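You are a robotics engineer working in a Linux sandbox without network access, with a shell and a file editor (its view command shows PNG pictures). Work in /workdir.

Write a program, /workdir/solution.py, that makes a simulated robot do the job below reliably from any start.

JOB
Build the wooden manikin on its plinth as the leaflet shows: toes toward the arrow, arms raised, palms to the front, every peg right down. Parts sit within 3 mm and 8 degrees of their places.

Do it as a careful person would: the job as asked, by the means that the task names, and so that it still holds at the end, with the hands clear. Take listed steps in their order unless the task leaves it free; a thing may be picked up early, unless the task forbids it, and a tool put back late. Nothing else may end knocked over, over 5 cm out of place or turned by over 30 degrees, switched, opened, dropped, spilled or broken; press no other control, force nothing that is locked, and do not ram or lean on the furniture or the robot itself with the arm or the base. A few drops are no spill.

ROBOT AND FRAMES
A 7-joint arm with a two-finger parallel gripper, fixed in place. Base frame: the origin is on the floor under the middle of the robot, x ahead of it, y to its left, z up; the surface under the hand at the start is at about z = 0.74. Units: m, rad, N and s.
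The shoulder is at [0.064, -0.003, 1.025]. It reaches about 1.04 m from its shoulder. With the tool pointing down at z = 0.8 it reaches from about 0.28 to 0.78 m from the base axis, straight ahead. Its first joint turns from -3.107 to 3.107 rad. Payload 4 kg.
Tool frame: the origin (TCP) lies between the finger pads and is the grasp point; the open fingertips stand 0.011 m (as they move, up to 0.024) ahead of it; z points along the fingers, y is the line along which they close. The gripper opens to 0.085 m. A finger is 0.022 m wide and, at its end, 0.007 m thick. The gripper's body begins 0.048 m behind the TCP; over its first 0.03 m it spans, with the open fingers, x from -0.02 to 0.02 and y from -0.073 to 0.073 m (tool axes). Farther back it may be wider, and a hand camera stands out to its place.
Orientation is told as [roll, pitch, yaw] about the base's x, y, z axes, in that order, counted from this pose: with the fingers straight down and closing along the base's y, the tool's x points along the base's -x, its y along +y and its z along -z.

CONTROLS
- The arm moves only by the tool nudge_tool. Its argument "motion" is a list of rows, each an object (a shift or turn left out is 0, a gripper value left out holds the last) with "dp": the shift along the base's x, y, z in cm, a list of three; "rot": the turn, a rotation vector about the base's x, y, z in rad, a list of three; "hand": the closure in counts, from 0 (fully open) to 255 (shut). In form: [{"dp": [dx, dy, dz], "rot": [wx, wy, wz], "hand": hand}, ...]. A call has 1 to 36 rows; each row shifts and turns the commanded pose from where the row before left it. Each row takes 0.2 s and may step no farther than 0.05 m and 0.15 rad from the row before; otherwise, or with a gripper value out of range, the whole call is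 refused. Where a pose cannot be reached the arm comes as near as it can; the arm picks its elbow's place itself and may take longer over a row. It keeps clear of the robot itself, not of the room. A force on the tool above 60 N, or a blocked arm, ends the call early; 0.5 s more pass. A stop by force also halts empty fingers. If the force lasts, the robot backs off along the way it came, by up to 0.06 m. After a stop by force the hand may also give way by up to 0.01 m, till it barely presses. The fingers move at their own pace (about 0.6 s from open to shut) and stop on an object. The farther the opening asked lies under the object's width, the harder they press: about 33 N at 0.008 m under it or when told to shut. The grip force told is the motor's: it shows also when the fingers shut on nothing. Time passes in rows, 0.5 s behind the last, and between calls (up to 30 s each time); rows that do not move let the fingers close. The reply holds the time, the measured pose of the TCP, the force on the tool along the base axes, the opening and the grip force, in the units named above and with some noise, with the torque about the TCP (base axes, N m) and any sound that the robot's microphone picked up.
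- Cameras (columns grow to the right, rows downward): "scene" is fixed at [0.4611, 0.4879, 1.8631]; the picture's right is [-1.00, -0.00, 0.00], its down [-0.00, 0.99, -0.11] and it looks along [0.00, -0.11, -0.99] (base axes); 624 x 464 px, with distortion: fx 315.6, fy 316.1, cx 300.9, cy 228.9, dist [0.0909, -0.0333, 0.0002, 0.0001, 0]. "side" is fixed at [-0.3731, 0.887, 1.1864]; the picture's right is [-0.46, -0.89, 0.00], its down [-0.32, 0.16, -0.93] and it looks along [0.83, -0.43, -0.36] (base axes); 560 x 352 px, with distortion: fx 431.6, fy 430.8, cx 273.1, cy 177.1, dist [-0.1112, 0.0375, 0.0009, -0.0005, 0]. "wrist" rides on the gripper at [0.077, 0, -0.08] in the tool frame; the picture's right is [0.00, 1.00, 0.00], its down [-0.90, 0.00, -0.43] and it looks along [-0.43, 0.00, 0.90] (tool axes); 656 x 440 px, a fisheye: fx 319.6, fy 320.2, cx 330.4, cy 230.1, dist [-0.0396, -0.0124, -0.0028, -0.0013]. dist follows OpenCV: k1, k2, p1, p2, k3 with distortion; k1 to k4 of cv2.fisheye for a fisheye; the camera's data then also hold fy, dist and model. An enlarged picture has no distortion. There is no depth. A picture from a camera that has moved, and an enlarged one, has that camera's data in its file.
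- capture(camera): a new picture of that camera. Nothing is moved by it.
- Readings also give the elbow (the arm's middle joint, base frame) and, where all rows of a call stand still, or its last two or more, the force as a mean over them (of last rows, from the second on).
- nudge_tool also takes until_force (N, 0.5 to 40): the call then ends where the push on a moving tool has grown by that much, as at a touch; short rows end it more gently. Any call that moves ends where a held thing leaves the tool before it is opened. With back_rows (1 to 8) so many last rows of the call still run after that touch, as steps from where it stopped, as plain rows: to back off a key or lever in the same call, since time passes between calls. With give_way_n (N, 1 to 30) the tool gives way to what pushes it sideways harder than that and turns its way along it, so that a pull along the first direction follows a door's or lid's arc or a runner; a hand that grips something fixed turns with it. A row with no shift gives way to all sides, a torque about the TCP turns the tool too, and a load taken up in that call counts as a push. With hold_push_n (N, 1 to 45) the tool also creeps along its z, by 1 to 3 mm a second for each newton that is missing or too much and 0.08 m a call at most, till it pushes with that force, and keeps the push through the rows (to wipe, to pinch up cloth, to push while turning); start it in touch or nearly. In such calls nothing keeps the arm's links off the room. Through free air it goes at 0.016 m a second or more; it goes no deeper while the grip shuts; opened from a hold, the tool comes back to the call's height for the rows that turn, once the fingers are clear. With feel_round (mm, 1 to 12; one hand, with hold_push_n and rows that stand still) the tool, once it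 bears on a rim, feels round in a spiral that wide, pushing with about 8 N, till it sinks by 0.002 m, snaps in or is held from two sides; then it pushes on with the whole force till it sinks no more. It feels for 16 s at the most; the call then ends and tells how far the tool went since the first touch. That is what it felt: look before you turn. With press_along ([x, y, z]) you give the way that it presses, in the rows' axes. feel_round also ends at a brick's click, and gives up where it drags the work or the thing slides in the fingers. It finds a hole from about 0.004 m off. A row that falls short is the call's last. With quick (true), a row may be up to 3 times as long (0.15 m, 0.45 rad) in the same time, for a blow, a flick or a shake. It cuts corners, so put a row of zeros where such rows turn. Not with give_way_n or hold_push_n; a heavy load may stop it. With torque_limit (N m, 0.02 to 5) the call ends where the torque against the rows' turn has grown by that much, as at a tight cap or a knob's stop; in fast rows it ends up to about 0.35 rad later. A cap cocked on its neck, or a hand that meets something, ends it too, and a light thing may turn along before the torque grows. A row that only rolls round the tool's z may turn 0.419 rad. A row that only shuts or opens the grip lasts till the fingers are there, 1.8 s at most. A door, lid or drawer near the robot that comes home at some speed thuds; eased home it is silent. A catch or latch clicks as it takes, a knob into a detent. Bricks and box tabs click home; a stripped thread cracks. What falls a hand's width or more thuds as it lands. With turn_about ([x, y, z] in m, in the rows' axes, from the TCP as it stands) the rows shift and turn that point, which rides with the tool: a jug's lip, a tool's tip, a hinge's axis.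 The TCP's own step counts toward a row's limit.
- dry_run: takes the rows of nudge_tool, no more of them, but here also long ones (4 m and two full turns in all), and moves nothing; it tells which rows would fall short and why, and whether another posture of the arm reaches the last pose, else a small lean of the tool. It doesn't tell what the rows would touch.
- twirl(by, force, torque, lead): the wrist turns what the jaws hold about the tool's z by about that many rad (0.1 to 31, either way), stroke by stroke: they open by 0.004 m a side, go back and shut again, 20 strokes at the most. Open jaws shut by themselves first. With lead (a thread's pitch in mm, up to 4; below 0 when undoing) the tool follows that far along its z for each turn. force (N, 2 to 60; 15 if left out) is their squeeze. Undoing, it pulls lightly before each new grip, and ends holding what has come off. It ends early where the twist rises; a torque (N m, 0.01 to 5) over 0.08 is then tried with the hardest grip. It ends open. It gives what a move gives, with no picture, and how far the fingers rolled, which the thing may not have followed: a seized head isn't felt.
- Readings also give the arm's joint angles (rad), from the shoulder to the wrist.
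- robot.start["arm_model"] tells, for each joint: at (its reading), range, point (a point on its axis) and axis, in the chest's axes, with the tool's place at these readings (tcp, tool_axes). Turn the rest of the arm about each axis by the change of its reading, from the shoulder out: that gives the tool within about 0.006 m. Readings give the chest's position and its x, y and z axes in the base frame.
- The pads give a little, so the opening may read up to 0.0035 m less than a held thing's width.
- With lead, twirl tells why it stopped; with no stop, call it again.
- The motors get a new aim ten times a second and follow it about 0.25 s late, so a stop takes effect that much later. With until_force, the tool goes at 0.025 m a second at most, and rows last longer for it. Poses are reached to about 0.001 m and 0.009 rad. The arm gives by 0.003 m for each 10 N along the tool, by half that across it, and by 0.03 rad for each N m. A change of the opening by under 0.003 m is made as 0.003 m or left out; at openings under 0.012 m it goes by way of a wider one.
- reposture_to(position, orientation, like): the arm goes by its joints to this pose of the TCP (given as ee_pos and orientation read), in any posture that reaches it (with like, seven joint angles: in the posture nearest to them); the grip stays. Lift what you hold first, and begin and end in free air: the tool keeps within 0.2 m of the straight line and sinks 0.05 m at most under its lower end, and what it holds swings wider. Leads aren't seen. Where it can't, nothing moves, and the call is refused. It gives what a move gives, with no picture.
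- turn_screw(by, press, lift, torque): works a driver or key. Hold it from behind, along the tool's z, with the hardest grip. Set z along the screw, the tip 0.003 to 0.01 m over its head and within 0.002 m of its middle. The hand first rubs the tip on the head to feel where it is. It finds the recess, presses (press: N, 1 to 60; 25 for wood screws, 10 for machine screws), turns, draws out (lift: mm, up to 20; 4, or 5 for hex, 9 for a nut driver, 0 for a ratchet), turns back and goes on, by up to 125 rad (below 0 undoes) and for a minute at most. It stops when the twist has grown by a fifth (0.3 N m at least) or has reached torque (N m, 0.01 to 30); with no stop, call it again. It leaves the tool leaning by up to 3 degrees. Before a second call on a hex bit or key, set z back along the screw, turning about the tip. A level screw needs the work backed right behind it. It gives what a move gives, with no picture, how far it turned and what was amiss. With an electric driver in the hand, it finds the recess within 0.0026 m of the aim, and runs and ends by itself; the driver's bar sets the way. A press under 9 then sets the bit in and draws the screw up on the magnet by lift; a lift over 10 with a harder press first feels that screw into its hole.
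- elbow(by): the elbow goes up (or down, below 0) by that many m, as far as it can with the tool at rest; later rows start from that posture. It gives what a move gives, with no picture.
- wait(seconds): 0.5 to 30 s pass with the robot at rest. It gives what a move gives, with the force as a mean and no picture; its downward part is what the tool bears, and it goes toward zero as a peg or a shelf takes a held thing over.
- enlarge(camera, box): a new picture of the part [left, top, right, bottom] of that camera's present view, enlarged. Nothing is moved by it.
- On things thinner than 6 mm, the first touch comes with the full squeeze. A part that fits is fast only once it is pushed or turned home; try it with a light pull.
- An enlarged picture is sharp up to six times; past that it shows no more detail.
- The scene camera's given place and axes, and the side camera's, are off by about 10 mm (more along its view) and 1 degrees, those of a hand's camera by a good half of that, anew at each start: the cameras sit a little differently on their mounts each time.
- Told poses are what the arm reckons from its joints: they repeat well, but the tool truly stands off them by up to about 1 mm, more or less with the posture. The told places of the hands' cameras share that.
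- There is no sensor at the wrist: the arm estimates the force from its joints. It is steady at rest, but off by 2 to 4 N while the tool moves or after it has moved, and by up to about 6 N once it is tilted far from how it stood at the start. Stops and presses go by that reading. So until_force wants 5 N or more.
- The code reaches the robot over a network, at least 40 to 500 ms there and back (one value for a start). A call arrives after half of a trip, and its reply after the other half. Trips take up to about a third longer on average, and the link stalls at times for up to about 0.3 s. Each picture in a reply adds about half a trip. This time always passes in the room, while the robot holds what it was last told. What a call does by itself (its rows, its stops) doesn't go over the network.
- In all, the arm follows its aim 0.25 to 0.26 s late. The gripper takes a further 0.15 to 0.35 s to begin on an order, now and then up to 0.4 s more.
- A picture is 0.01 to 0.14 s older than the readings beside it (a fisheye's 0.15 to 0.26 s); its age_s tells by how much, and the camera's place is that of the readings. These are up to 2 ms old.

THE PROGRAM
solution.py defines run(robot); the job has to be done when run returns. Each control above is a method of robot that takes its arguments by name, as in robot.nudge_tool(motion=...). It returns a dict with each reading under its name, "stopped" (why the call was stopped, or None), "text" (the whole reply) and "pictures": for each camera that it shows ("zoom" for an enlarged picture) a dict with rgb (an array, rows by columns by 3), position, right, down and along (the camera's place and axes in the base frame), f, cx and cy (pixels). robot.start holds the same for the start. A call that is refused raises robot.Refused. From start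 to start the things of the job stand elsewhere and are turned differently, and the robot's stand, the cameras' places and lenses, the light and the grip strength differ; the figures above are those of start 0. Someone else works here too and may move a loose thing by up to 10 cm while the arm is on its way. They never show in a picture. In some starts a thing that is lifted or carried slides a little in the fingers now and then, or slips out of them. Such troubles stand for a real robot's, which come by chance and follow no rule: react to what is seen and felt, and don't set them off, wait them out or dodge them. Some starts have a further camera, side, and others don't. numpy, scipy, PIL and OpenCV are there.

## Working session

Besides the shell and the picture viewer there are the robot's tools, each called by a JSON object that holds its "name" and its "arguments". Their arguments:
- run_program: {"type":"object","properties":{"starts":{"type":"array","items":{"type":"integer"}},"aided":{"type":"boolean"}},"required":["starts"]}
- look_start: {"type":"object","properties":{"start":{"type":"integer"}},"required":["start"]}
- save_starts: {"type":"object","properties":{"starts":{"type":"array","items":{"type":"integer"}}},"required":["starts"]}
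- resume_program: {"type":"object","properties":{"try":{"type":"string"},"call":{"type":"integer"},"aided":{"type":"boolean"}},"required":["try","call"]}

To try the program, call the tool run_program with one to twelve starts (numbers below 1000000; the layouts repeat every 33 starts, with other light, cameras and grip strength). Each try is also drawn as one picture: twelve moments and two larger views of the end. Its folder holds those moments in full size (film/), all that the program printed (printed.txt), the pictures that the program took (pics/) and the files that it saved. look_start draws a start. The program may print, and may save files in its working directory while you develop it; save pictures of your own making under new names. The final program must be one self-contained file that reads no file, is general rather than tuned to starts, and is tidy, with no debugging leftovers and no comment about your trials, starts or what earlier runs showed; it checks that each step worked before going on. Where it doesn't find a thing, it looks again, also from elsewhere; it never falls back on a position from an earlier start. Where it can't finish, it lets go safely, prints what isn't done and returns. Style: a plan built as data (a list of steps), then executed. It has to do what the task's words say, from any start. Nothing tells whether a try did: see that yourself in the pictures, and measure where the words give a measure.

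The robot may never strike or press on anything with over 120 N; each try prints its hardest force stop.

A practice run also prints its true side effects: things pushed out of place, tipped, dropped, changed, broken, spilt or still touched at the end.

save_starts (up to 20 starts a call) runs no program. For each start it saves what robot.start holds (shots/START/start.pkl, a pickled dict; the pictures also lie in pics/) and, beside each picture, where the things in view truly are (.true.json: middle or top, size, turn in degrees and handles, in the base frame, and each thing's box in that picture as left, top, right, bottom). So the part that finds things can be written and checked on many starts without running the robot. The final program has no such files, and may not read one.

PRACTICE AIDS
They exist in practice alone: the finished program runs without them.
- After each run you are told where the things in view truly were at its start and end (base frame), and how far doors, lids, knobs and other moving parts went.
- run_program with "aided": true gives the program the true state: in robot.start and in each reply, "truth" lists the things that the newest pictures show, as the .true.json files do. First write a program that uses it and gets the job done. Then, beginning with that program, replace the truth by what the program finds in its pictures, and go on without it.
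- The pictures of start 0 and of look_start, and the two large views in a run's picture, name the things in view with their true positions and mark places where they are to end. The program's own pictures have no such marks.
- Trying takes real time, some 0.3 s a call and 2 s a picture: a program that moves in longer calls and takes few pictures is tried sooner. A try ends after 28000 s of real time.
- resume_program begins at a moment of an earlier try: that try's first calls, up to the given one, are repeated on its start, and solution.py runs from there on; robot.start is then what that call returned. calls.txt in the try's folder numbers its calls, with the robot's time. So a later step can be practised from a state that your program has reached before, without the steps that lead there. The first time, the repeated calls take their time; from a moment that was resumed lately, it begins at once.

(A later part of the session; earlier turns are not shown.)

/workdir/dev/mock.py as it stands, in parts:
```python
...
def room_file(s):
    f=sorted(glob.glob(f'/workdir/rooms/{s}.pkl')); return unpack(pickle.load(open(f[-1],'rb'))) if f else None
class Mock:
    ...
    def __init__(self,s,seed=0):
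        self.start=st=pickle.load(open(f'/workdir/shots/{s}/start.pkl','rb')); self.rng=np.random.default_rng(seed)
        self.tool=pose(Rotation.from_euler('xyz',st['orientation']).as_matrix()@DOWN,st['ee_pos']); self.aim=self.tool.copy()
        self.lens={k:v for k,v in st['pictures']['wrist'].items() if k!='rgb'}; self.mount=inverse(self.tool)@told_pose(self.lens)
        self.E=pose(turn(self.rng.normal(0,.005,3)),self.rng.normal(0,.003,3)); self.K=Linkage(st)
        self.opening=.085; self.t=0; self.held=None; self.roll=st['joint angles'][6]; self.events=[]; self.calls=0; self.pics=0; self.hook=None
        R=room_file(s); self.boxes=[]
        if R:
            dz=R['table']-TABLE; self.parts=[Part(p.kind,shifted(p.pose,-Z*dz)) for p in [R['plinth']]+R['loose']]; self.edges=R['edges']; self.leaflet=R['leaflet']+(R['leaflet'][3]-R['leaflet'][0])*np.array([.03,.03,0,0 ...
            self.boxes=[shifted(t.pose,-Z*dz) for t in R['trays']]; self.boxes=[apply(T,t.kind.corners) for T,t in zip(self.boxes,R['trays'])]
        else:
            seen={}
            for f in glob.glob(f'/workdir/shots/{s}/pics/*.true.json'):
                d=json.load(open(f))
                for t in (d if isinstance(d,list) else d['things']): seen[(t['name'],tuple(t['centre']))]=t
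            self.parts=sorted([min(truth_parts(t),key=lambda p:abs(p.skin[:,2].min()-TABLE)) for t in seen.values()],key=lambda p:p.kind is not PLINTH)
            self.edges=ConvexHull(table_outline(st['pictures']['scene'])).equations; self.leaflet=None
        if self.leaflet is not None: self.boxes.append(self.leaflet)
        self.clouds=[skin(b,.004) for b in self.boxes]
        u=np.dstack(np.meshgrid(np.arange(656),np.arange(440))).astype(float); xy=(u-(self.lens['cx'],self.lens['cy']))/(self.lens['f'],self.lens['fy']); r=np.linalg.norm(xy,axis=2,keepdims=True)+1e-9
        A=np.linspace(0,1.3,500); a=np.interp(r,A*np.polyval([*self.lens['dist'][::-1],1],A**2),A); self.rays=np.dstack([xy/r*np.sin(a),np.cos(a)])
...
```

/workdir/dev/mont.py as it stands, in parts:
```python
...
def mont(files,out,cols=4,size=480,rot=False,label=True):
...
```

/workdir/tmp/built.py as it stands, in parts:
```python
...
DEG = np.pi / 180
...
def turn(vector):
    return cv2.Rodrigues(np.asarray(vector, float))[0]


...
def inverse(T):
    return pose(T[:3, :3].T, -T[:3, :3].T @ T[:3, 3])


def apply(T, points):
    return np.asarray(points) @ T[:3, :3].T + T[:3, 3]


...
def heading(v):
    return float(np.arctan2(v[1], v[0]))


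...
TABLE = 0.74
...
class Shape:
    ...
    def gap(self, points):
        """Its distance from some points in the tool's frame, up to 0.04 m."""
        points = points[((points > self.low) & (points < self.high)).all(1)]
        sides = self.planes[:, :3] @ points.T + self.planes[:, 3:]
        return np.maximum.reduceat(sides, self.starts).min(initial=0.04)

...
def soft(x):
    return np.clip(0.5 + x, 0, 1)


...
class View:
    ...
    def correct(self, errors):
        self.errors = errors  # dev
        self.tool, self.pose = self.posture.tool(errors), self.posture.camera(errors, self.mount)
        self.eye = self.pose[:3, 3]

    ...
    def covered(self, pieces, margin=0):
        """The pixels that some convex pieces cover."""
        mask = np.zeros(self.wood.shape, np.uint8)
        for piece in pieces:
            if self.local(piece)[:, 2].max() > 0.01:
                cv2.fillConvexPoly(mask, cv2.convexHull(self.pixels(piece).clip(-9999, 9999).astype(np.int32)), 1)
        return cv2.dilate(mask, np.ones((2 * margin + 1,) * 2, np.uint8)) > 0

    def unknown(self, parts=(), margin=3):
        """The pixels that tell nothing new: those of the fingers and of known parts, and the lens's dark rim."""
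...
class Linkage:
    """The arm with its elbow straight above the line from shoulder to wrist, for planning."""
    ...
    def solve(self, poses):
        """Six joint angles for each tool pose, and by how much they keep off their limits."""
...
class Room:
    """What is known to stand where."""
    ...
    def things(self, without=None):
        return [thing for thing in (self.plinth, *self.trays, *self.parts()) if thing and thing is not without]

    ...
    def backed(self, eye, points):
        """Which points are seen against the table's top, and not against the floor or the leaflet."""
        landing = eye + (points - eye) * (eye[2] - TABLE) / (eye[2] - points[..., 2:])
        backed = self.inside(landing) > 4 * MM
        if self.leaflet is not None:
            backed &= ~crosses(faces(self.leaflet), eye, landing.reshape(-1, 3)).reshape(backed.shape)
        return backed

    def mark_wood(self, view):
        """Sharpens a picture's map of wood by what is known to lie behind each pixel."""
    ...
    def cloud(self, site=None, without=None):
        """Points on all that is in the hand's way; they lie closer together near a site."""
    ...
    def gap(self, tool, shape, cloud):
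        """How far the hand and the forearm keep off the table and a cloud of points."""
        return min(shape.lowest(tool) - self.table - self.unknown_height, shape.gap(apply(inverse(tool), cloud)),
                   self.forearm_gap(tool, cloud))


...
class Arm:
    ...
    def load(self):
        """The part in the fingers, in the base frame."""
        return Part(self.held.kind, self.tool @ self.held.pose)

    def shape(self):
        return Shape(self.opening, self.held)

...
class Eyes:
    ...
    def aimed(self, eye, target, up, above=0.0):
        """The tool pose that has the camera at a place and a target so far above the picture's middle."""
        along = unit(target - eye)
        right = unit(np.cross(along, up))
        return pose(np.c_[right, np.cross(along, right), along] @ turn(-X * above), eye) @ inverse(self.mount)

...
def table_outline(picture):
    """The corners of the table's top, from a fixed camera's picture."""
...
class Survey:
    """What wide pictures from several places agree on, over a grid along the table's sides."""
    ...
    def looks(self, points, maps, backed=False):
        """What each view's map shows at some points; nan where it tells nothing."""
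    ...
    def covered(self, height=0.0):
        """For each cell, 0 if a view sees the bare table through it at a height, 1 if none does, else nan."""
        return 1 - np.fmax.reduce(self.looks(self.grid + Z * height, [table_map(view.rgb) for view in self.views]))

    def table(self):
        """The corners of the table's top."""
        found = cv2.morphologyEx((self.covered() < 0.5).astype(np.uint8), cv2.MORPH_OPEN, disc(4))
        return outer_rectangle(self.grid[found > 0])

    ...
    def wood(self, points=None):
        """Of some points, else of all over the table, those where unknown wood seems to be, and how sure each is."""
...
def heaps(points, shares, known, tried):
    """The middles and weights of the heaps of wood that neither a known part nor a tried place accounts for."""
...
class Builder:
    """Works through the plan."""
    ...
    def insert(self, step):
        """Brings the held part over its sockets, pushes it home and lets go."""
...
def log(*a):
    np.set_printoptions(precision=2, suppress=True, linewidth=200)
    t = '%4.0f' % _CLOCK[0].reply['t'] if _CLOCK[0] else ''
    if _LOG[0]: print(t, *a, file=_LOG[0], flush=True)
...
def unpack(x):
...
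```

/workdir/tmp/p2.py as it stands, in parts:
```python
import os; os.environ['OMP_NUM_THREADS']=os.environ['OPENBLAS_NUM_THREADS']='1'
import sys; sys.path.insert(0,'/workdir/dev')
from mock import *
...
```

View /workdir/tmp/a.png

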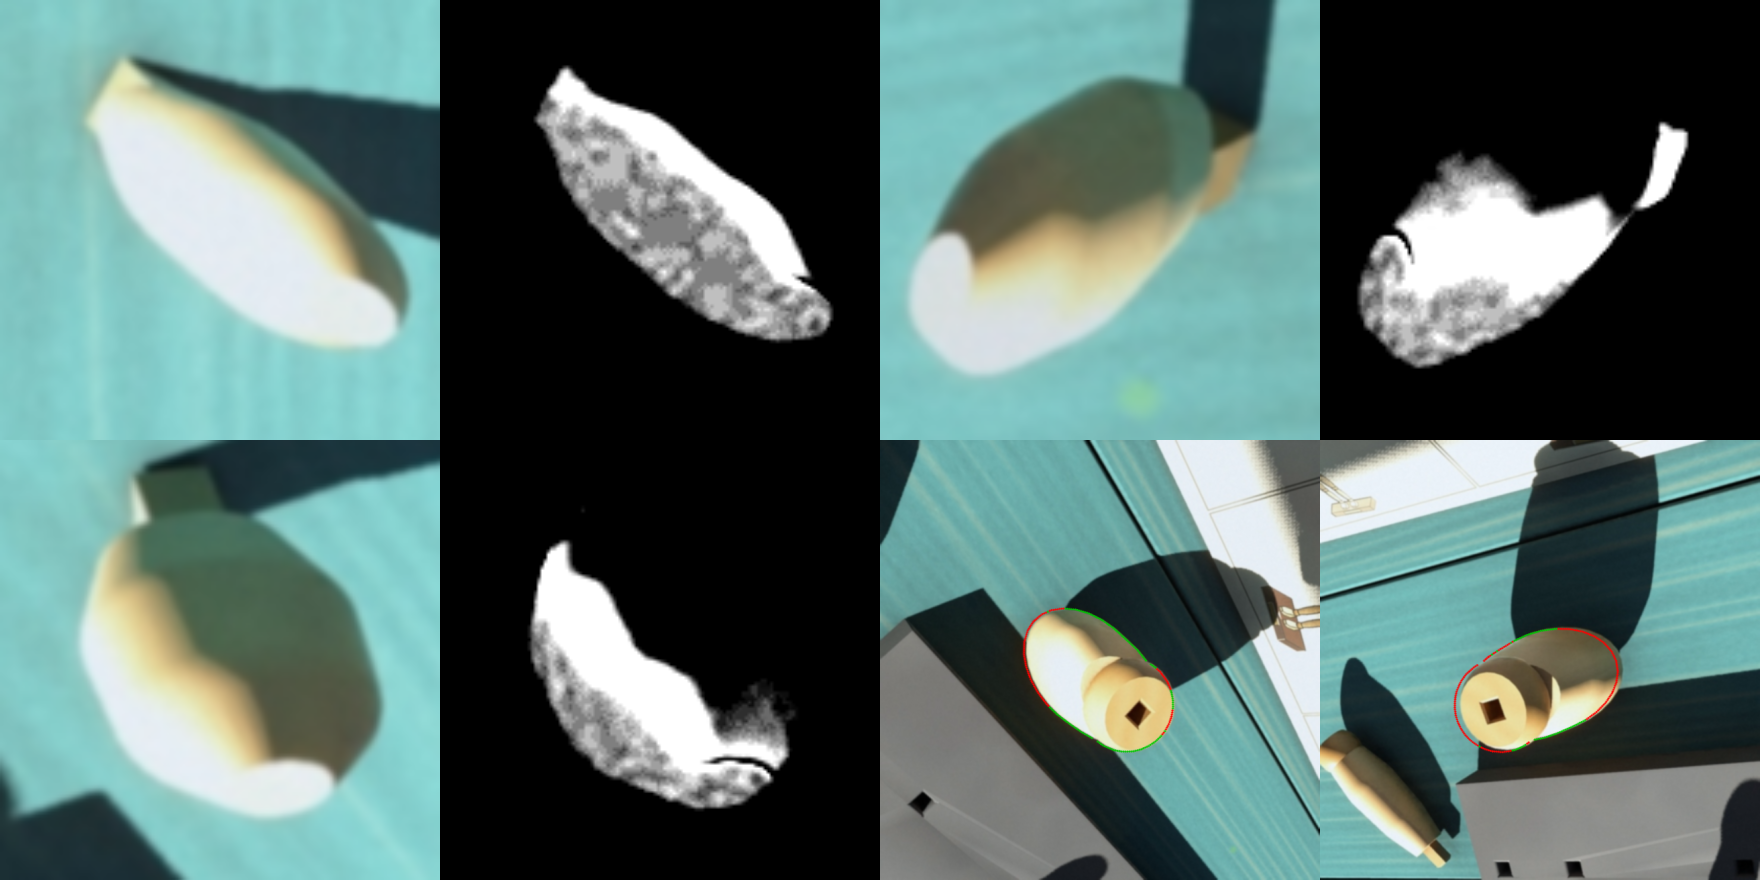

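```bash
cd /workdir; ls runs/*/k*_sight.pkl | tr '\n' ' '; cat > tmp/q.py <<'E'
import sys; sys.path.insert(0,'/workdir/dev')
from mock import *
ims=[]
for s in (0,1,3,4,6,9,12,14,15,17):
    f=sorted(glob.glob(f'/workdir/runs/01[67]_start{s}/k*_sight.pkl'))[-1]
    R=unpack(pickle.load(open(glob.glob(f[:f.rindex('/')]+'/k*_room.pkl')[0],'rb'))); room=Room(Linkage(pickle.load(open(f'/workdir/shots/{s}/start.pkl','rb'))))
    for k in ('table','edges','leaflet','trays','plinth','loose'): setattr(room,k,R[k])
    S=unpack(pickle.load(open(f,'rb'))); A=[];B=[];T=[]
    for part,views in S[1:]:
        for v in views[:3]:
            rays=v.rays(4); ends=(v.eye+rays*(TABLE-v.eye[2])/np.minimum(rays[...,2:],-.01)).reshape(-1,3)
            bare=cv2.resize(room.backed(v.eye,ends).reshape(rays.shape[:2]).astype(np.float32),v.size)>.5
            bare&=~v.unknown(room.things(),12)
            inside=cv2.erode(v.covered(part.pieces).astype(np.uint8),np.ones((7,7),np.uint8))>0
            room.mark_wood(v)
            r,g,b=np.moveaxis(v.rgb.astype(np.float32),-1,0); L=np.log((r+10)/(b+10))
            if bare.sum()<5000: continue
            m=np.median(L[bare&(r>55)]) if (bare&(r>55)).sum()>100 else -.4
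            A.append((v.wood[inside].mean(),np.percentile(L[inside],10),np.percentile(r[inside],5))); B.append((v.wood[bare].mean(),m,np.percentile(L[bare&(r>55)],99) if (bare&(r>55)).sum()>100 else -.4))
    A=np.array(A);B=np.array(B)
    print(s,'in min/mean %.2f %.2f L10 min %.2f r5 min %.0f'%(A[:,0].min(),A[:,0].mean(),A[:,1].min(),A[:,2].min()),'| out %.3f  tableL med %.2f..%.2f  p99 med %.2f max %.2f'%(B[:,0].max(),B[:,1].min(),B[:,1].max(),np.median(B[:,2]),B[:,2].max()))
E
python3 tmp/q.py
```

```text
runs/013_start0/k003_sight.pkl runs/013_start1/k003_sight.pkl runs/014_start0/k003_sight.pkl runs/014_start1/k003_sight.pkl runs/014_start14/k010_sight.pkl runs/014_start22/k005_sight.pkl runs/014_start30/k040_sight.pkl runs/016_start0/k017_sight.pkl runs/016_start3/k030_sight.pkl runs/016_start4/k005_sight.pkl runs/016_start9/k005_sight.pkl runs/017_start0/k006_sight.pkl runs/017_start1/k004_sight.pkl runs/017_start12/k020_sight.pkl runs/017_start14/k003_sight.pkl runs/017_start15/k058_sight.pkl runs/017_start17/k015_sight.pkl runs/017_start3/k003_sight.pkl runs/017_start6/k011_sight.pkl 0 in min/mean 0.69 0.98 L10 min -0.01 r5 min 31 | out 0.004  tableL med -0.40..0.85  p99 med -0.06 max 1.00
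1 in min/mean 0.72 0.93 L10 min -0.03 r5 min 32 | out 0.017  tableL med -0.44..0.07  p99 med -0.13 max 0.62
3 in min/mean 0.72 0.96 L10 min 0.00 r5 min 72 | out 0.007  tableL med -0.63..-0.42  p99 med -0.36 max -0.16Traceback (most recent call last):
  File "/workdir/tmp/q.py", line 13, in <module>
    bare&=~v.unknown(room.things(),12)
                     ~~~~~~~~~~~^^
  File "/workdir/tmp/built.py", line 790, in things
    return [thing for thing in (self.plinth, *self.trays, *self.parts()) if thing and thing is not without]
                                                                            ^^^^^
ValueError: The truth value of an array with more than one element is ambiguous. Use a.any() or a.all()
```

```bash
cd /workdir; cat > tmp/q.py <<'E'
import sys; sys.path.insert(0,'/workdir/dev')
from mock import *
ims=[]
def extra(rgb,on):
    r,g,b=np.moveaxis(rgb.astype(np.float32),-1,0); L=(r+10)/(b+10)
    usual=np.median(L[on][::7]) if on.sum()>500 else .65
    lim=np.clip(usual+.2,.82,.95)
    return soft((L-lim)/.06)*soft((r-55)/15)*on,usual
for s in (0,1,3,4,6,9,12,14,15,17,22,30):
    f=sorted(glob.glob(f'/workdir/runs/01[467]_start{s}/k*_sight.pkl'))[-1]
    R=room_file(s)
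    if not R: continue
    room=Room(Linkage(pickle.load(open(f'/workdir/shots/{s}/start.pkl','rb'))))
    for k in ('table','edges','leaflet','trays','plinth','loose'): setattr(room,k,R[k])
    S=unpack(pickle.load(open(f,'rb'))); A=[]
    for part,views in S[1:]:
        for v in views[:3]:
            rays=v.rays(4); ends=(v.eye+rays*(TABLE-v.eye[2])/np.minimum(rays[...,2:],-.01)).reshape(-1,3)
            on=cv2.resize(room.backed(v.eye,ends).reshape(rays.shape[:2]).astype(np.float32),v.size)>.5
            on&=~v.covered([p for t in (room.plinth,*room.trays) for p in t.pieces],6)
            bare=on&~v.unknown(room.things(),12)
            inside=cv2.erode(v.covered(part.pieces).astype(np.uint8),np.ones((7,7),np.uint8))>0
            room.mark_wood(v); e,u=extra(v.rgb,on); w=np.maximum(v.wood,e)
            if bare.sum()<5000: continue
            A.append((v.wood[inside].mean(),w[inside].mean(),v.wood[bare].mean(),w[bare].mean(),u))
            if w[bare].mean()-v.wood[bare].mean()>.012 and len(ims)<16 and A[-1][3]>=max(a[3] for a in A): ims+=[v.rgb[...,::-1].copy(),cv2.cvtColor((w*255).astype(np.uint8),cv2.COLOR_GRAY2BGR)]
    A=np.array(A)
    print(s,'in min',A[:,:2].min(0),'mean',A[:,:2].mean(0),'out max',A[:,2:4].max(0),'mean',A[:,2:4].mean(0),'usual',np.percentile(A[:,4],(0,50,100)))
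mont(ims,'/workdir/tmp/a.png',6,300)
E
python3 tmp/q.py
```

```text
0 in min [0.69  0.983] mean [0.982 0.999] out max [0.004 0.039] mean [0.001 0.008] usual [0.614 0.769 0.811]
1 in min [0.721 0.721] mean [0.926 0.958] out max [0.017 0.03 ] mean [0.003 0.007] usual [0.541 0.698 0.719]
3 in min [0.719 0.845] mean [0.962 0.988] out max [0.007 0.009] mean [0.001 0.002] usual [0.536 0.56  0.66 ]
4 in min [0.722 0.722] mean [0.966 0.97 ] out max [0.004 0.02 ] mean [0.001 0.005] usual [0.622 0.709 0.737]
6 in min [0.673 0.991] mean [0.975 0.999] out max [0.032 0.304] mean [0.003 0.035] usual [0.538 0.578 0.811]
9 in min [0.645 0.645] mean [0.969 0.977] out max [0.074 0.14 ] mean [0.007 0.027] usual [0.603 0.615 0.797]
12 in min [0.962 0.995] mean [0.995 0.999] out max [0.096 0.128] mean [0.007 0.014] usual [0.59  0.608 0.664]
14 in min [0.732 0.981] mean [0.942 0.998] out max [0.007 0.013] mean [0.001 0.002] usual [0.519 0.531 0.6  ]
15 in min [0.203 0.203] mean [0.753 0.895] out max [0.084 0.088] mean [0.007 0.009] usual [0.538 0.661 0.683]
17 in min [0.896 0.995] mean [0.985 0.999] out max [0.129 0.357] mean [0.007 0.041] usual [0.55  0.588 0.652]
```

View /workdir/tmp/a.png

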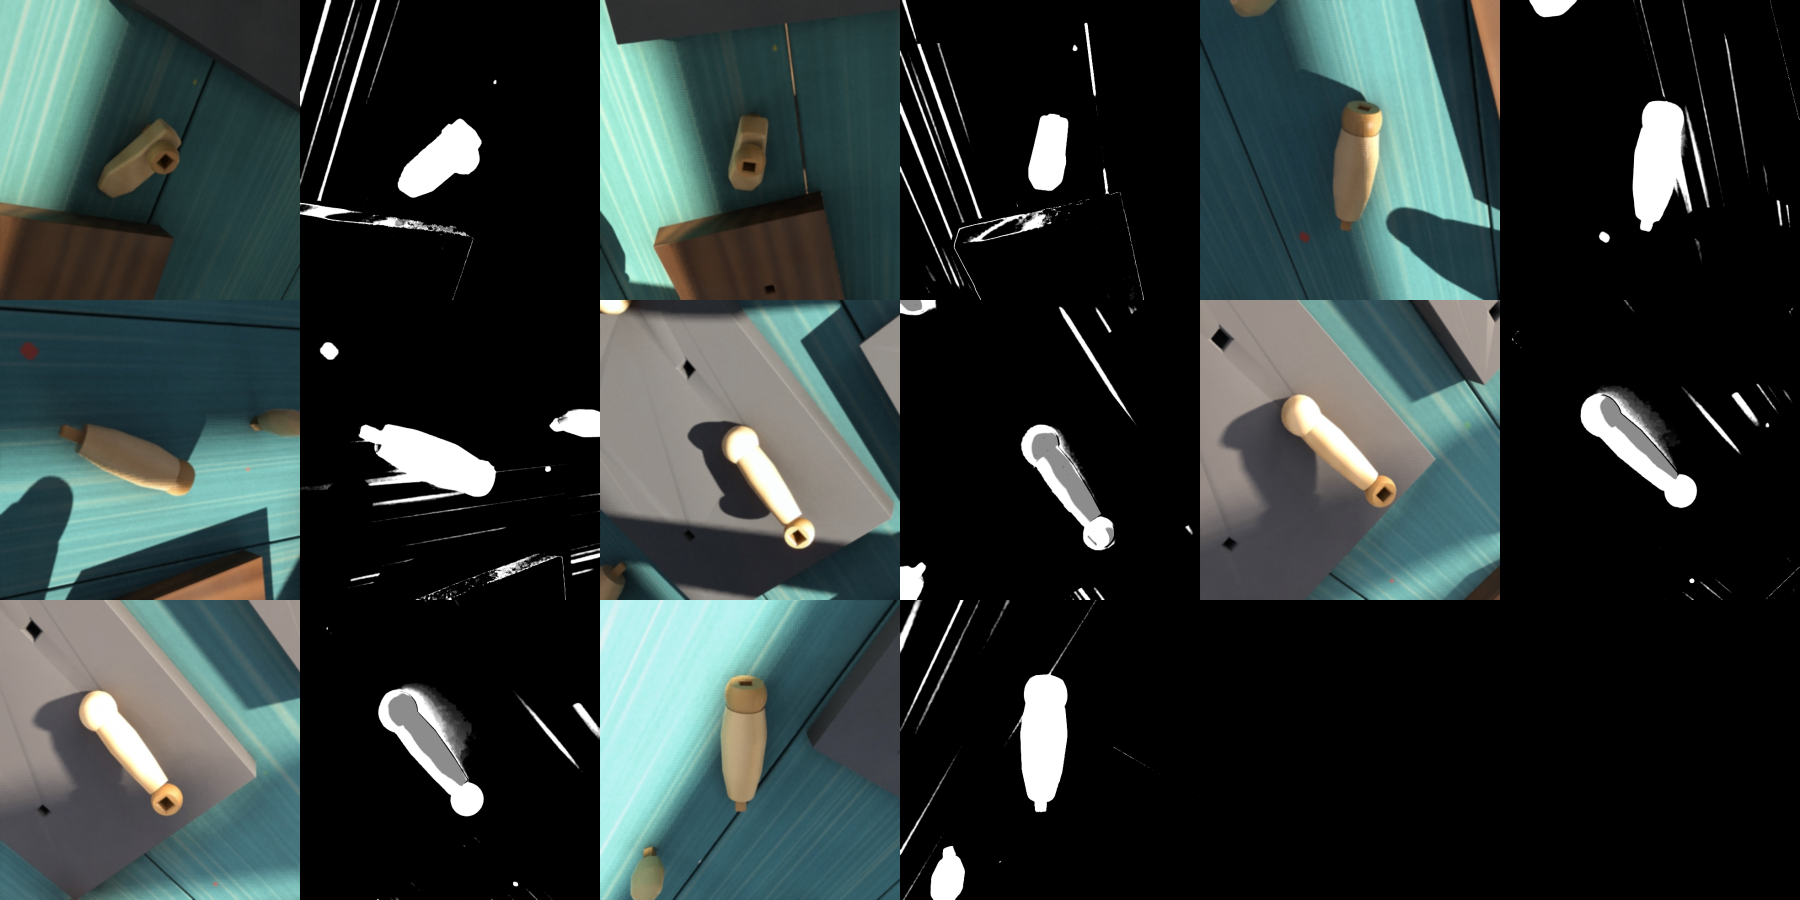

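```bash
cd /workdir; for s in 0 1 3 6 12 14 15 17; do f=runs/017_start$s/log.txt; n=$(grep -n explored $f | head -1 | cut -d: -f1); echo "start $s: $(grep explored $f | cut -c1-60) heaps: $(head -$n $f | grep -c heap)"; head -$n $f | grep spot | awk '$NF+0>0.25 && $NF+0<0.63' | cut -c1-100 | head -8; head -$n $f | grep -A1 heap | grep -v '^--' | paste - - | awk '{h=$3; if ($NF+0<0.3 || $NF ~ /\]/) printf "%s ", h}' | cut -c1-200; echo; done
```

```text
start 0:  452 explored; missing [] surveys 1 [  6.73   3.05 -10.69    heaps: 18
[22] [15] [13] 

start 1:  405 explored; missing [] surveys 1 [-3.95  0.63  2.22 -5.48 heaps: 16
[35] 

start 3:  364 explored; missing [] surveys 1 [-4.62 -1.88 11.59 -4.31 heaps: 15

start 6:  614 explored; missing [] surveys 1 [-7.27 -2.47  2.87  4.1  heaps: 23
[83] [71] [58] [64] [52] [52] [25] [21] 

start 12:  781 explored; missing [] surveys 1 [ 0.55 -3.67  2.22 -1.74 heaps: 32
[238] [262] [431] [180] [100] [247] [111] [98] [80] [78] [89] [42] [32] [29] [26] [28] [21] 

start 14:  386 explored; missing [] surveys 1 [-4.87  0.29 -2.27 -0.72 heaps: 15

start 15: 1563 explored; missing ['hand'] surveys 3 [ 5.32 -6.83  1.77 heaps: 67
 149    spot [318.22 701.3 ] hips [316.48 701.33 769.1 ] 0.44
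 176    spot [316.48 701.33] hips [316.62 701.58 769.08] 0.47
 229    spot [236.24 575.63] shin [232.49 573.56 784.59] 0.62
 322    spot [582.66 227.52] upper arm [571.69 235.45 766.35] 0.57
 483    spot [323.91 674.88] hips [315.34 702.27 770.37] 0.47
 499    spot [315.34 702.27] hips [315.74 702.31 770.49] 0.54
[15] [14] [9] [6] [6] [5] [5] [5] [19] [3] [4] [2] [563] [256] [247] [529] [581] [626] [637] [293] [635] [586] [283] [196] [213] [90] [198] [656] [605] [358] [541] [535] [653] [644] [540] [535] [525] 

start 17:  701 explored; missing [] surveys 1 [ 6.58  4.25 -6.14 -2.09 heaps: 27
 538    spot [ 93.02 399.43] upper arm [ 42.34 451.16 741.22] 0.29
[62] [52] [97] [78] [123] [162] [72] [60] [54] [34] [34] [51] 
```

```bash
cd /workdir; cat > tmp/q.py <<'E'
import sys; sys.path.insert(0,'/workdir/dev')
from mock import *
import re
ims=[]
for s,kk in ((12,0),(17,0),(6,0),(15,0),(15,1),(15,2)):
    R=room_file(s); room=Room(Linkage(pickle.load(open(f'/workdir/shots/{s}/start.pkl','rb'))))
    for k in ('table','edges','leaflet','trays','plinth'): setattr(room,k,R[k])
    corners,views=unpack(pickle.load(open(sorted(glob.glob(f'/workdir/runs/017_start{s}/k*_wide.pkl'))[kk],'rb')))
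    for v in views: v.correct(R['errors'])
    room.edges=np.zeros((0,3)); tb=Survey(room,corners,views).table(); room.edges=ConvexHull(tb).equations
    S=Survey(room,corners,views)
    for v in views: room.mark_wood(v)
    cols=np.array([S.looks(S.grid,[v.rgb[...,c].astype(np.float32) for v in views]) for c in (2,1,0)])
    im=np.nan_to_num(np.nanmedian(cols,1)).transpose(1,2,0).astype(np.uint8).copy()
    im=cv2.resize(im,None,fx=2,fy=2)
    px=lambda P:((apply(inverse(S.frame),np.c_[P[:,:2],np.zeros(len(P))])[:,:2]/S.CELL+np.array(S.top.shape[::-1])//2)*2).astype(np.int32)
    cv2.polylines(im,[px(tb)],True,(0,0,255),1); cv2.polylines(im,[px(corners)],True,(255,0,255),1)
    for sp,w in heaps(*S.wood(),R['loose'],[]): cv2.circle(im,tuple(px(sp[None])[0]),int(3+np.sqrt(w)/2),(0,255,255),1)
    print(s,len(views),np.linalg.norm(tb[1:3]-tb[:2],axis=1)); ims.append(cv2.copyMakeBorder(im,0,1000-im.shape[0],0,max(0,600-im.shape[1]),0)[:,:600] if im.shape[0]<1000 else cv2.resize(im,(600,1000)))
cv2.imwrite('/workdir/tmp/a.png',np.vstack([np.hstack(ims[:3]),np.hstack(ims[3:])])[::1])
E
python3 tmp/q.py 2>&1 | grep -v Warn
```

```text
  im=np.nan_to_num(np.nanmedian(cols,1)).transpose(1,2,0).astype(np.uint8).copy()
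12 5 [1.311 0.708]
17 5 [1.308 0.719]
6 5 [1.309 0.716]
15 5 [1.305 0.714]
15 5 [1.308 0.765]
15 5 [1.309 0.765]
```

View /workdir/tmp/a.png

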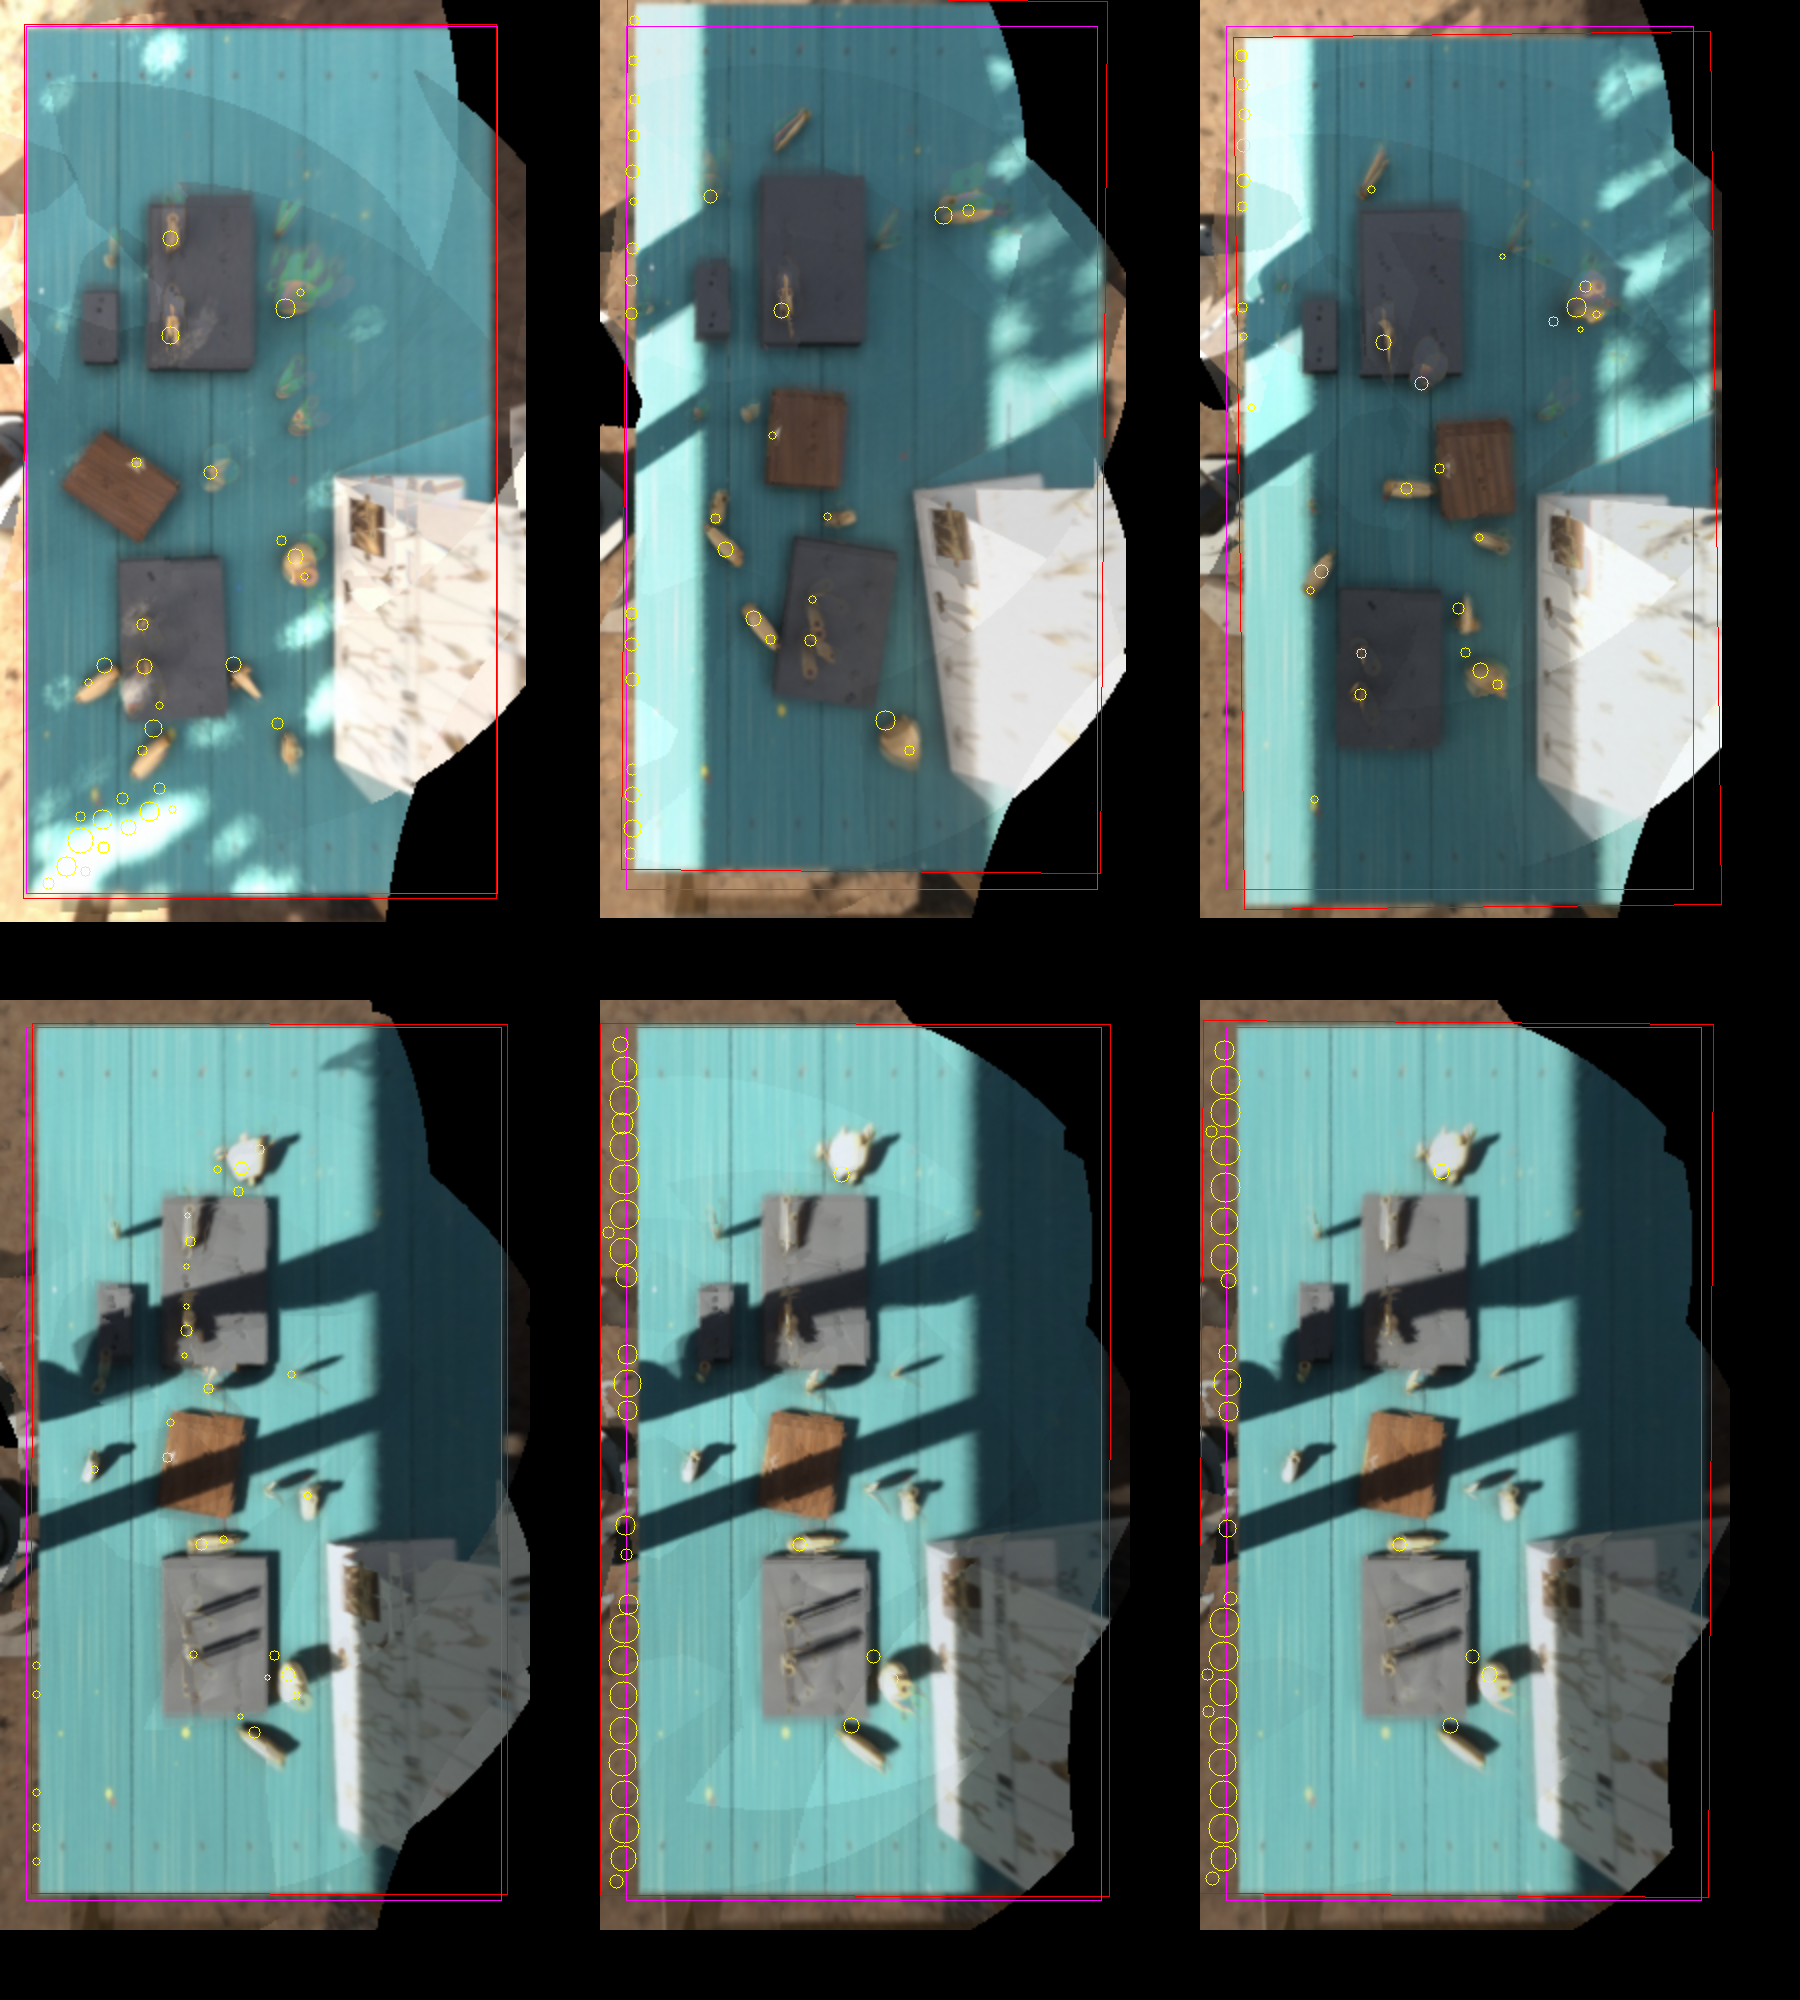

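```bash
cd /workdir; cat > tmp/q.py <<'E'
import sys; sys.path.insert(0,'/workdir/dev')
from mock import *
B=Builder(Mock(15)); F=B.finder
print([round(heading(table_outline(pickle.load(open(f'/workdir/shots/{s}/start.pkl','rb'))['pictures']['scene']).mean(0))/DEG) for s in range(36)])
for radius,lean in ((.56,.1),(.42,-.1),(.42,.1),(.38,.2),(.46,0),(.35,.3),(.3,.4),(.66,0),(.7,-.1)):
  for h in (1.11,1.17,1.23,1.29):
    out=turn(Z*.7)@X; eye=out*radius+Z*h; tool=F.eyes.aimed(eye,eye-Z+out*lean,out); q,m=B.arm.linkage.solve(tool)
    print(radius,lean,h,q[0],m.round(2),round(B.room.gap(tool,B.arm.shape(),B.room.cloud()),3)) if h in(1.17,1.29) else 0
E
python3 tmp/q.py
```

```text
[46, 45, 32, -11, -15, 4, 43, -4, 31, 46, 38, 38, 49, 49, 39, 42, 34, 44, 6, 50, -1, 36, 45, 37, 44, 50, 44, 6, 39, 40, 0, 40, -11, 45, 48, 34]
0.56 0.1 1.17 [ 0.817  0.095  1.858  0.1    0.649 -0.182] [0.28] 0.04
0.56 0.1 1.29 [ 0.817  0.041  1.526  0.07   1.034 -0.138] [0.22] 0.04
0.42 -0.1 1.17 [ 0.872 -0.184  2.008  0.069  0.978 -0.202] [-0.] 0.04
0.42 -0.1 1.29 [ 0.872 -0.201  1.636  0.059  1.366 -0.175] [-0.02] 0.04
0.42 0.1 1.17 [ 0.902 -0.246  2.162  0.163  0.696 -0.3  ] [-0.07] 0.04
0.42 0.1 1.29 [ 0.902 -0.29   1.803  0.117  1.096 -0.228] [-0.11] 0.04
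0.38 0.2 1.17 [ 0.98  -0.376  2.299  0.291  0.614 -0.467] [-0.2] 0.04
0.38 0.2 1.29 [ 0.98  -0.424  1.934  0.196  1.017 -0.331] [-0.24] 0.04
0.46 0 1.17 [ 0.857 -0.118  2.008  0.092  0.813 -0.206] [0.06] 0.04
0.46 0 1.29 [ 0.857 -0.154  1.65   0.072  1.205 -0.168] [0.03] 0.04
0.35 0.3 1.17 [ 1.095 -0.478  2.407  0.497  0.573 -0.729] [-0.3] 0.04
0.35 0.3 1.29 [ 1.095 -0.53   2.036  0.32   0.964 -0.488] [-0.35] 0.04
0.3 0.4 1.17 [ 1.56  -0.631  2.511  0.839  0.846 -1.304] [-0.45] 0.033
0.3 0.4 1.29 [ 1.56  -0.67   2.131  0.654  1.157 -0.968] [-0.49] 0.04
0.66 0 1.17 [ 0.787  0.346  1.471  0.048  0.881 -0.11 ] [0.53] 0.04
0.66 0 1.29 [ 0.787  0.329  1.111  0.039  1.258 -0.092] [0.51] 0.04
0.7 -0.1 1.17 [ 0.777  0.478  1.216  0.029  1.103 -0.087] [0.66] 0.04
0.7 -0.1 1.29 [ 0.777  0.505  0.787  0.026  1.505 -0.075] [0.46] 0.04
```

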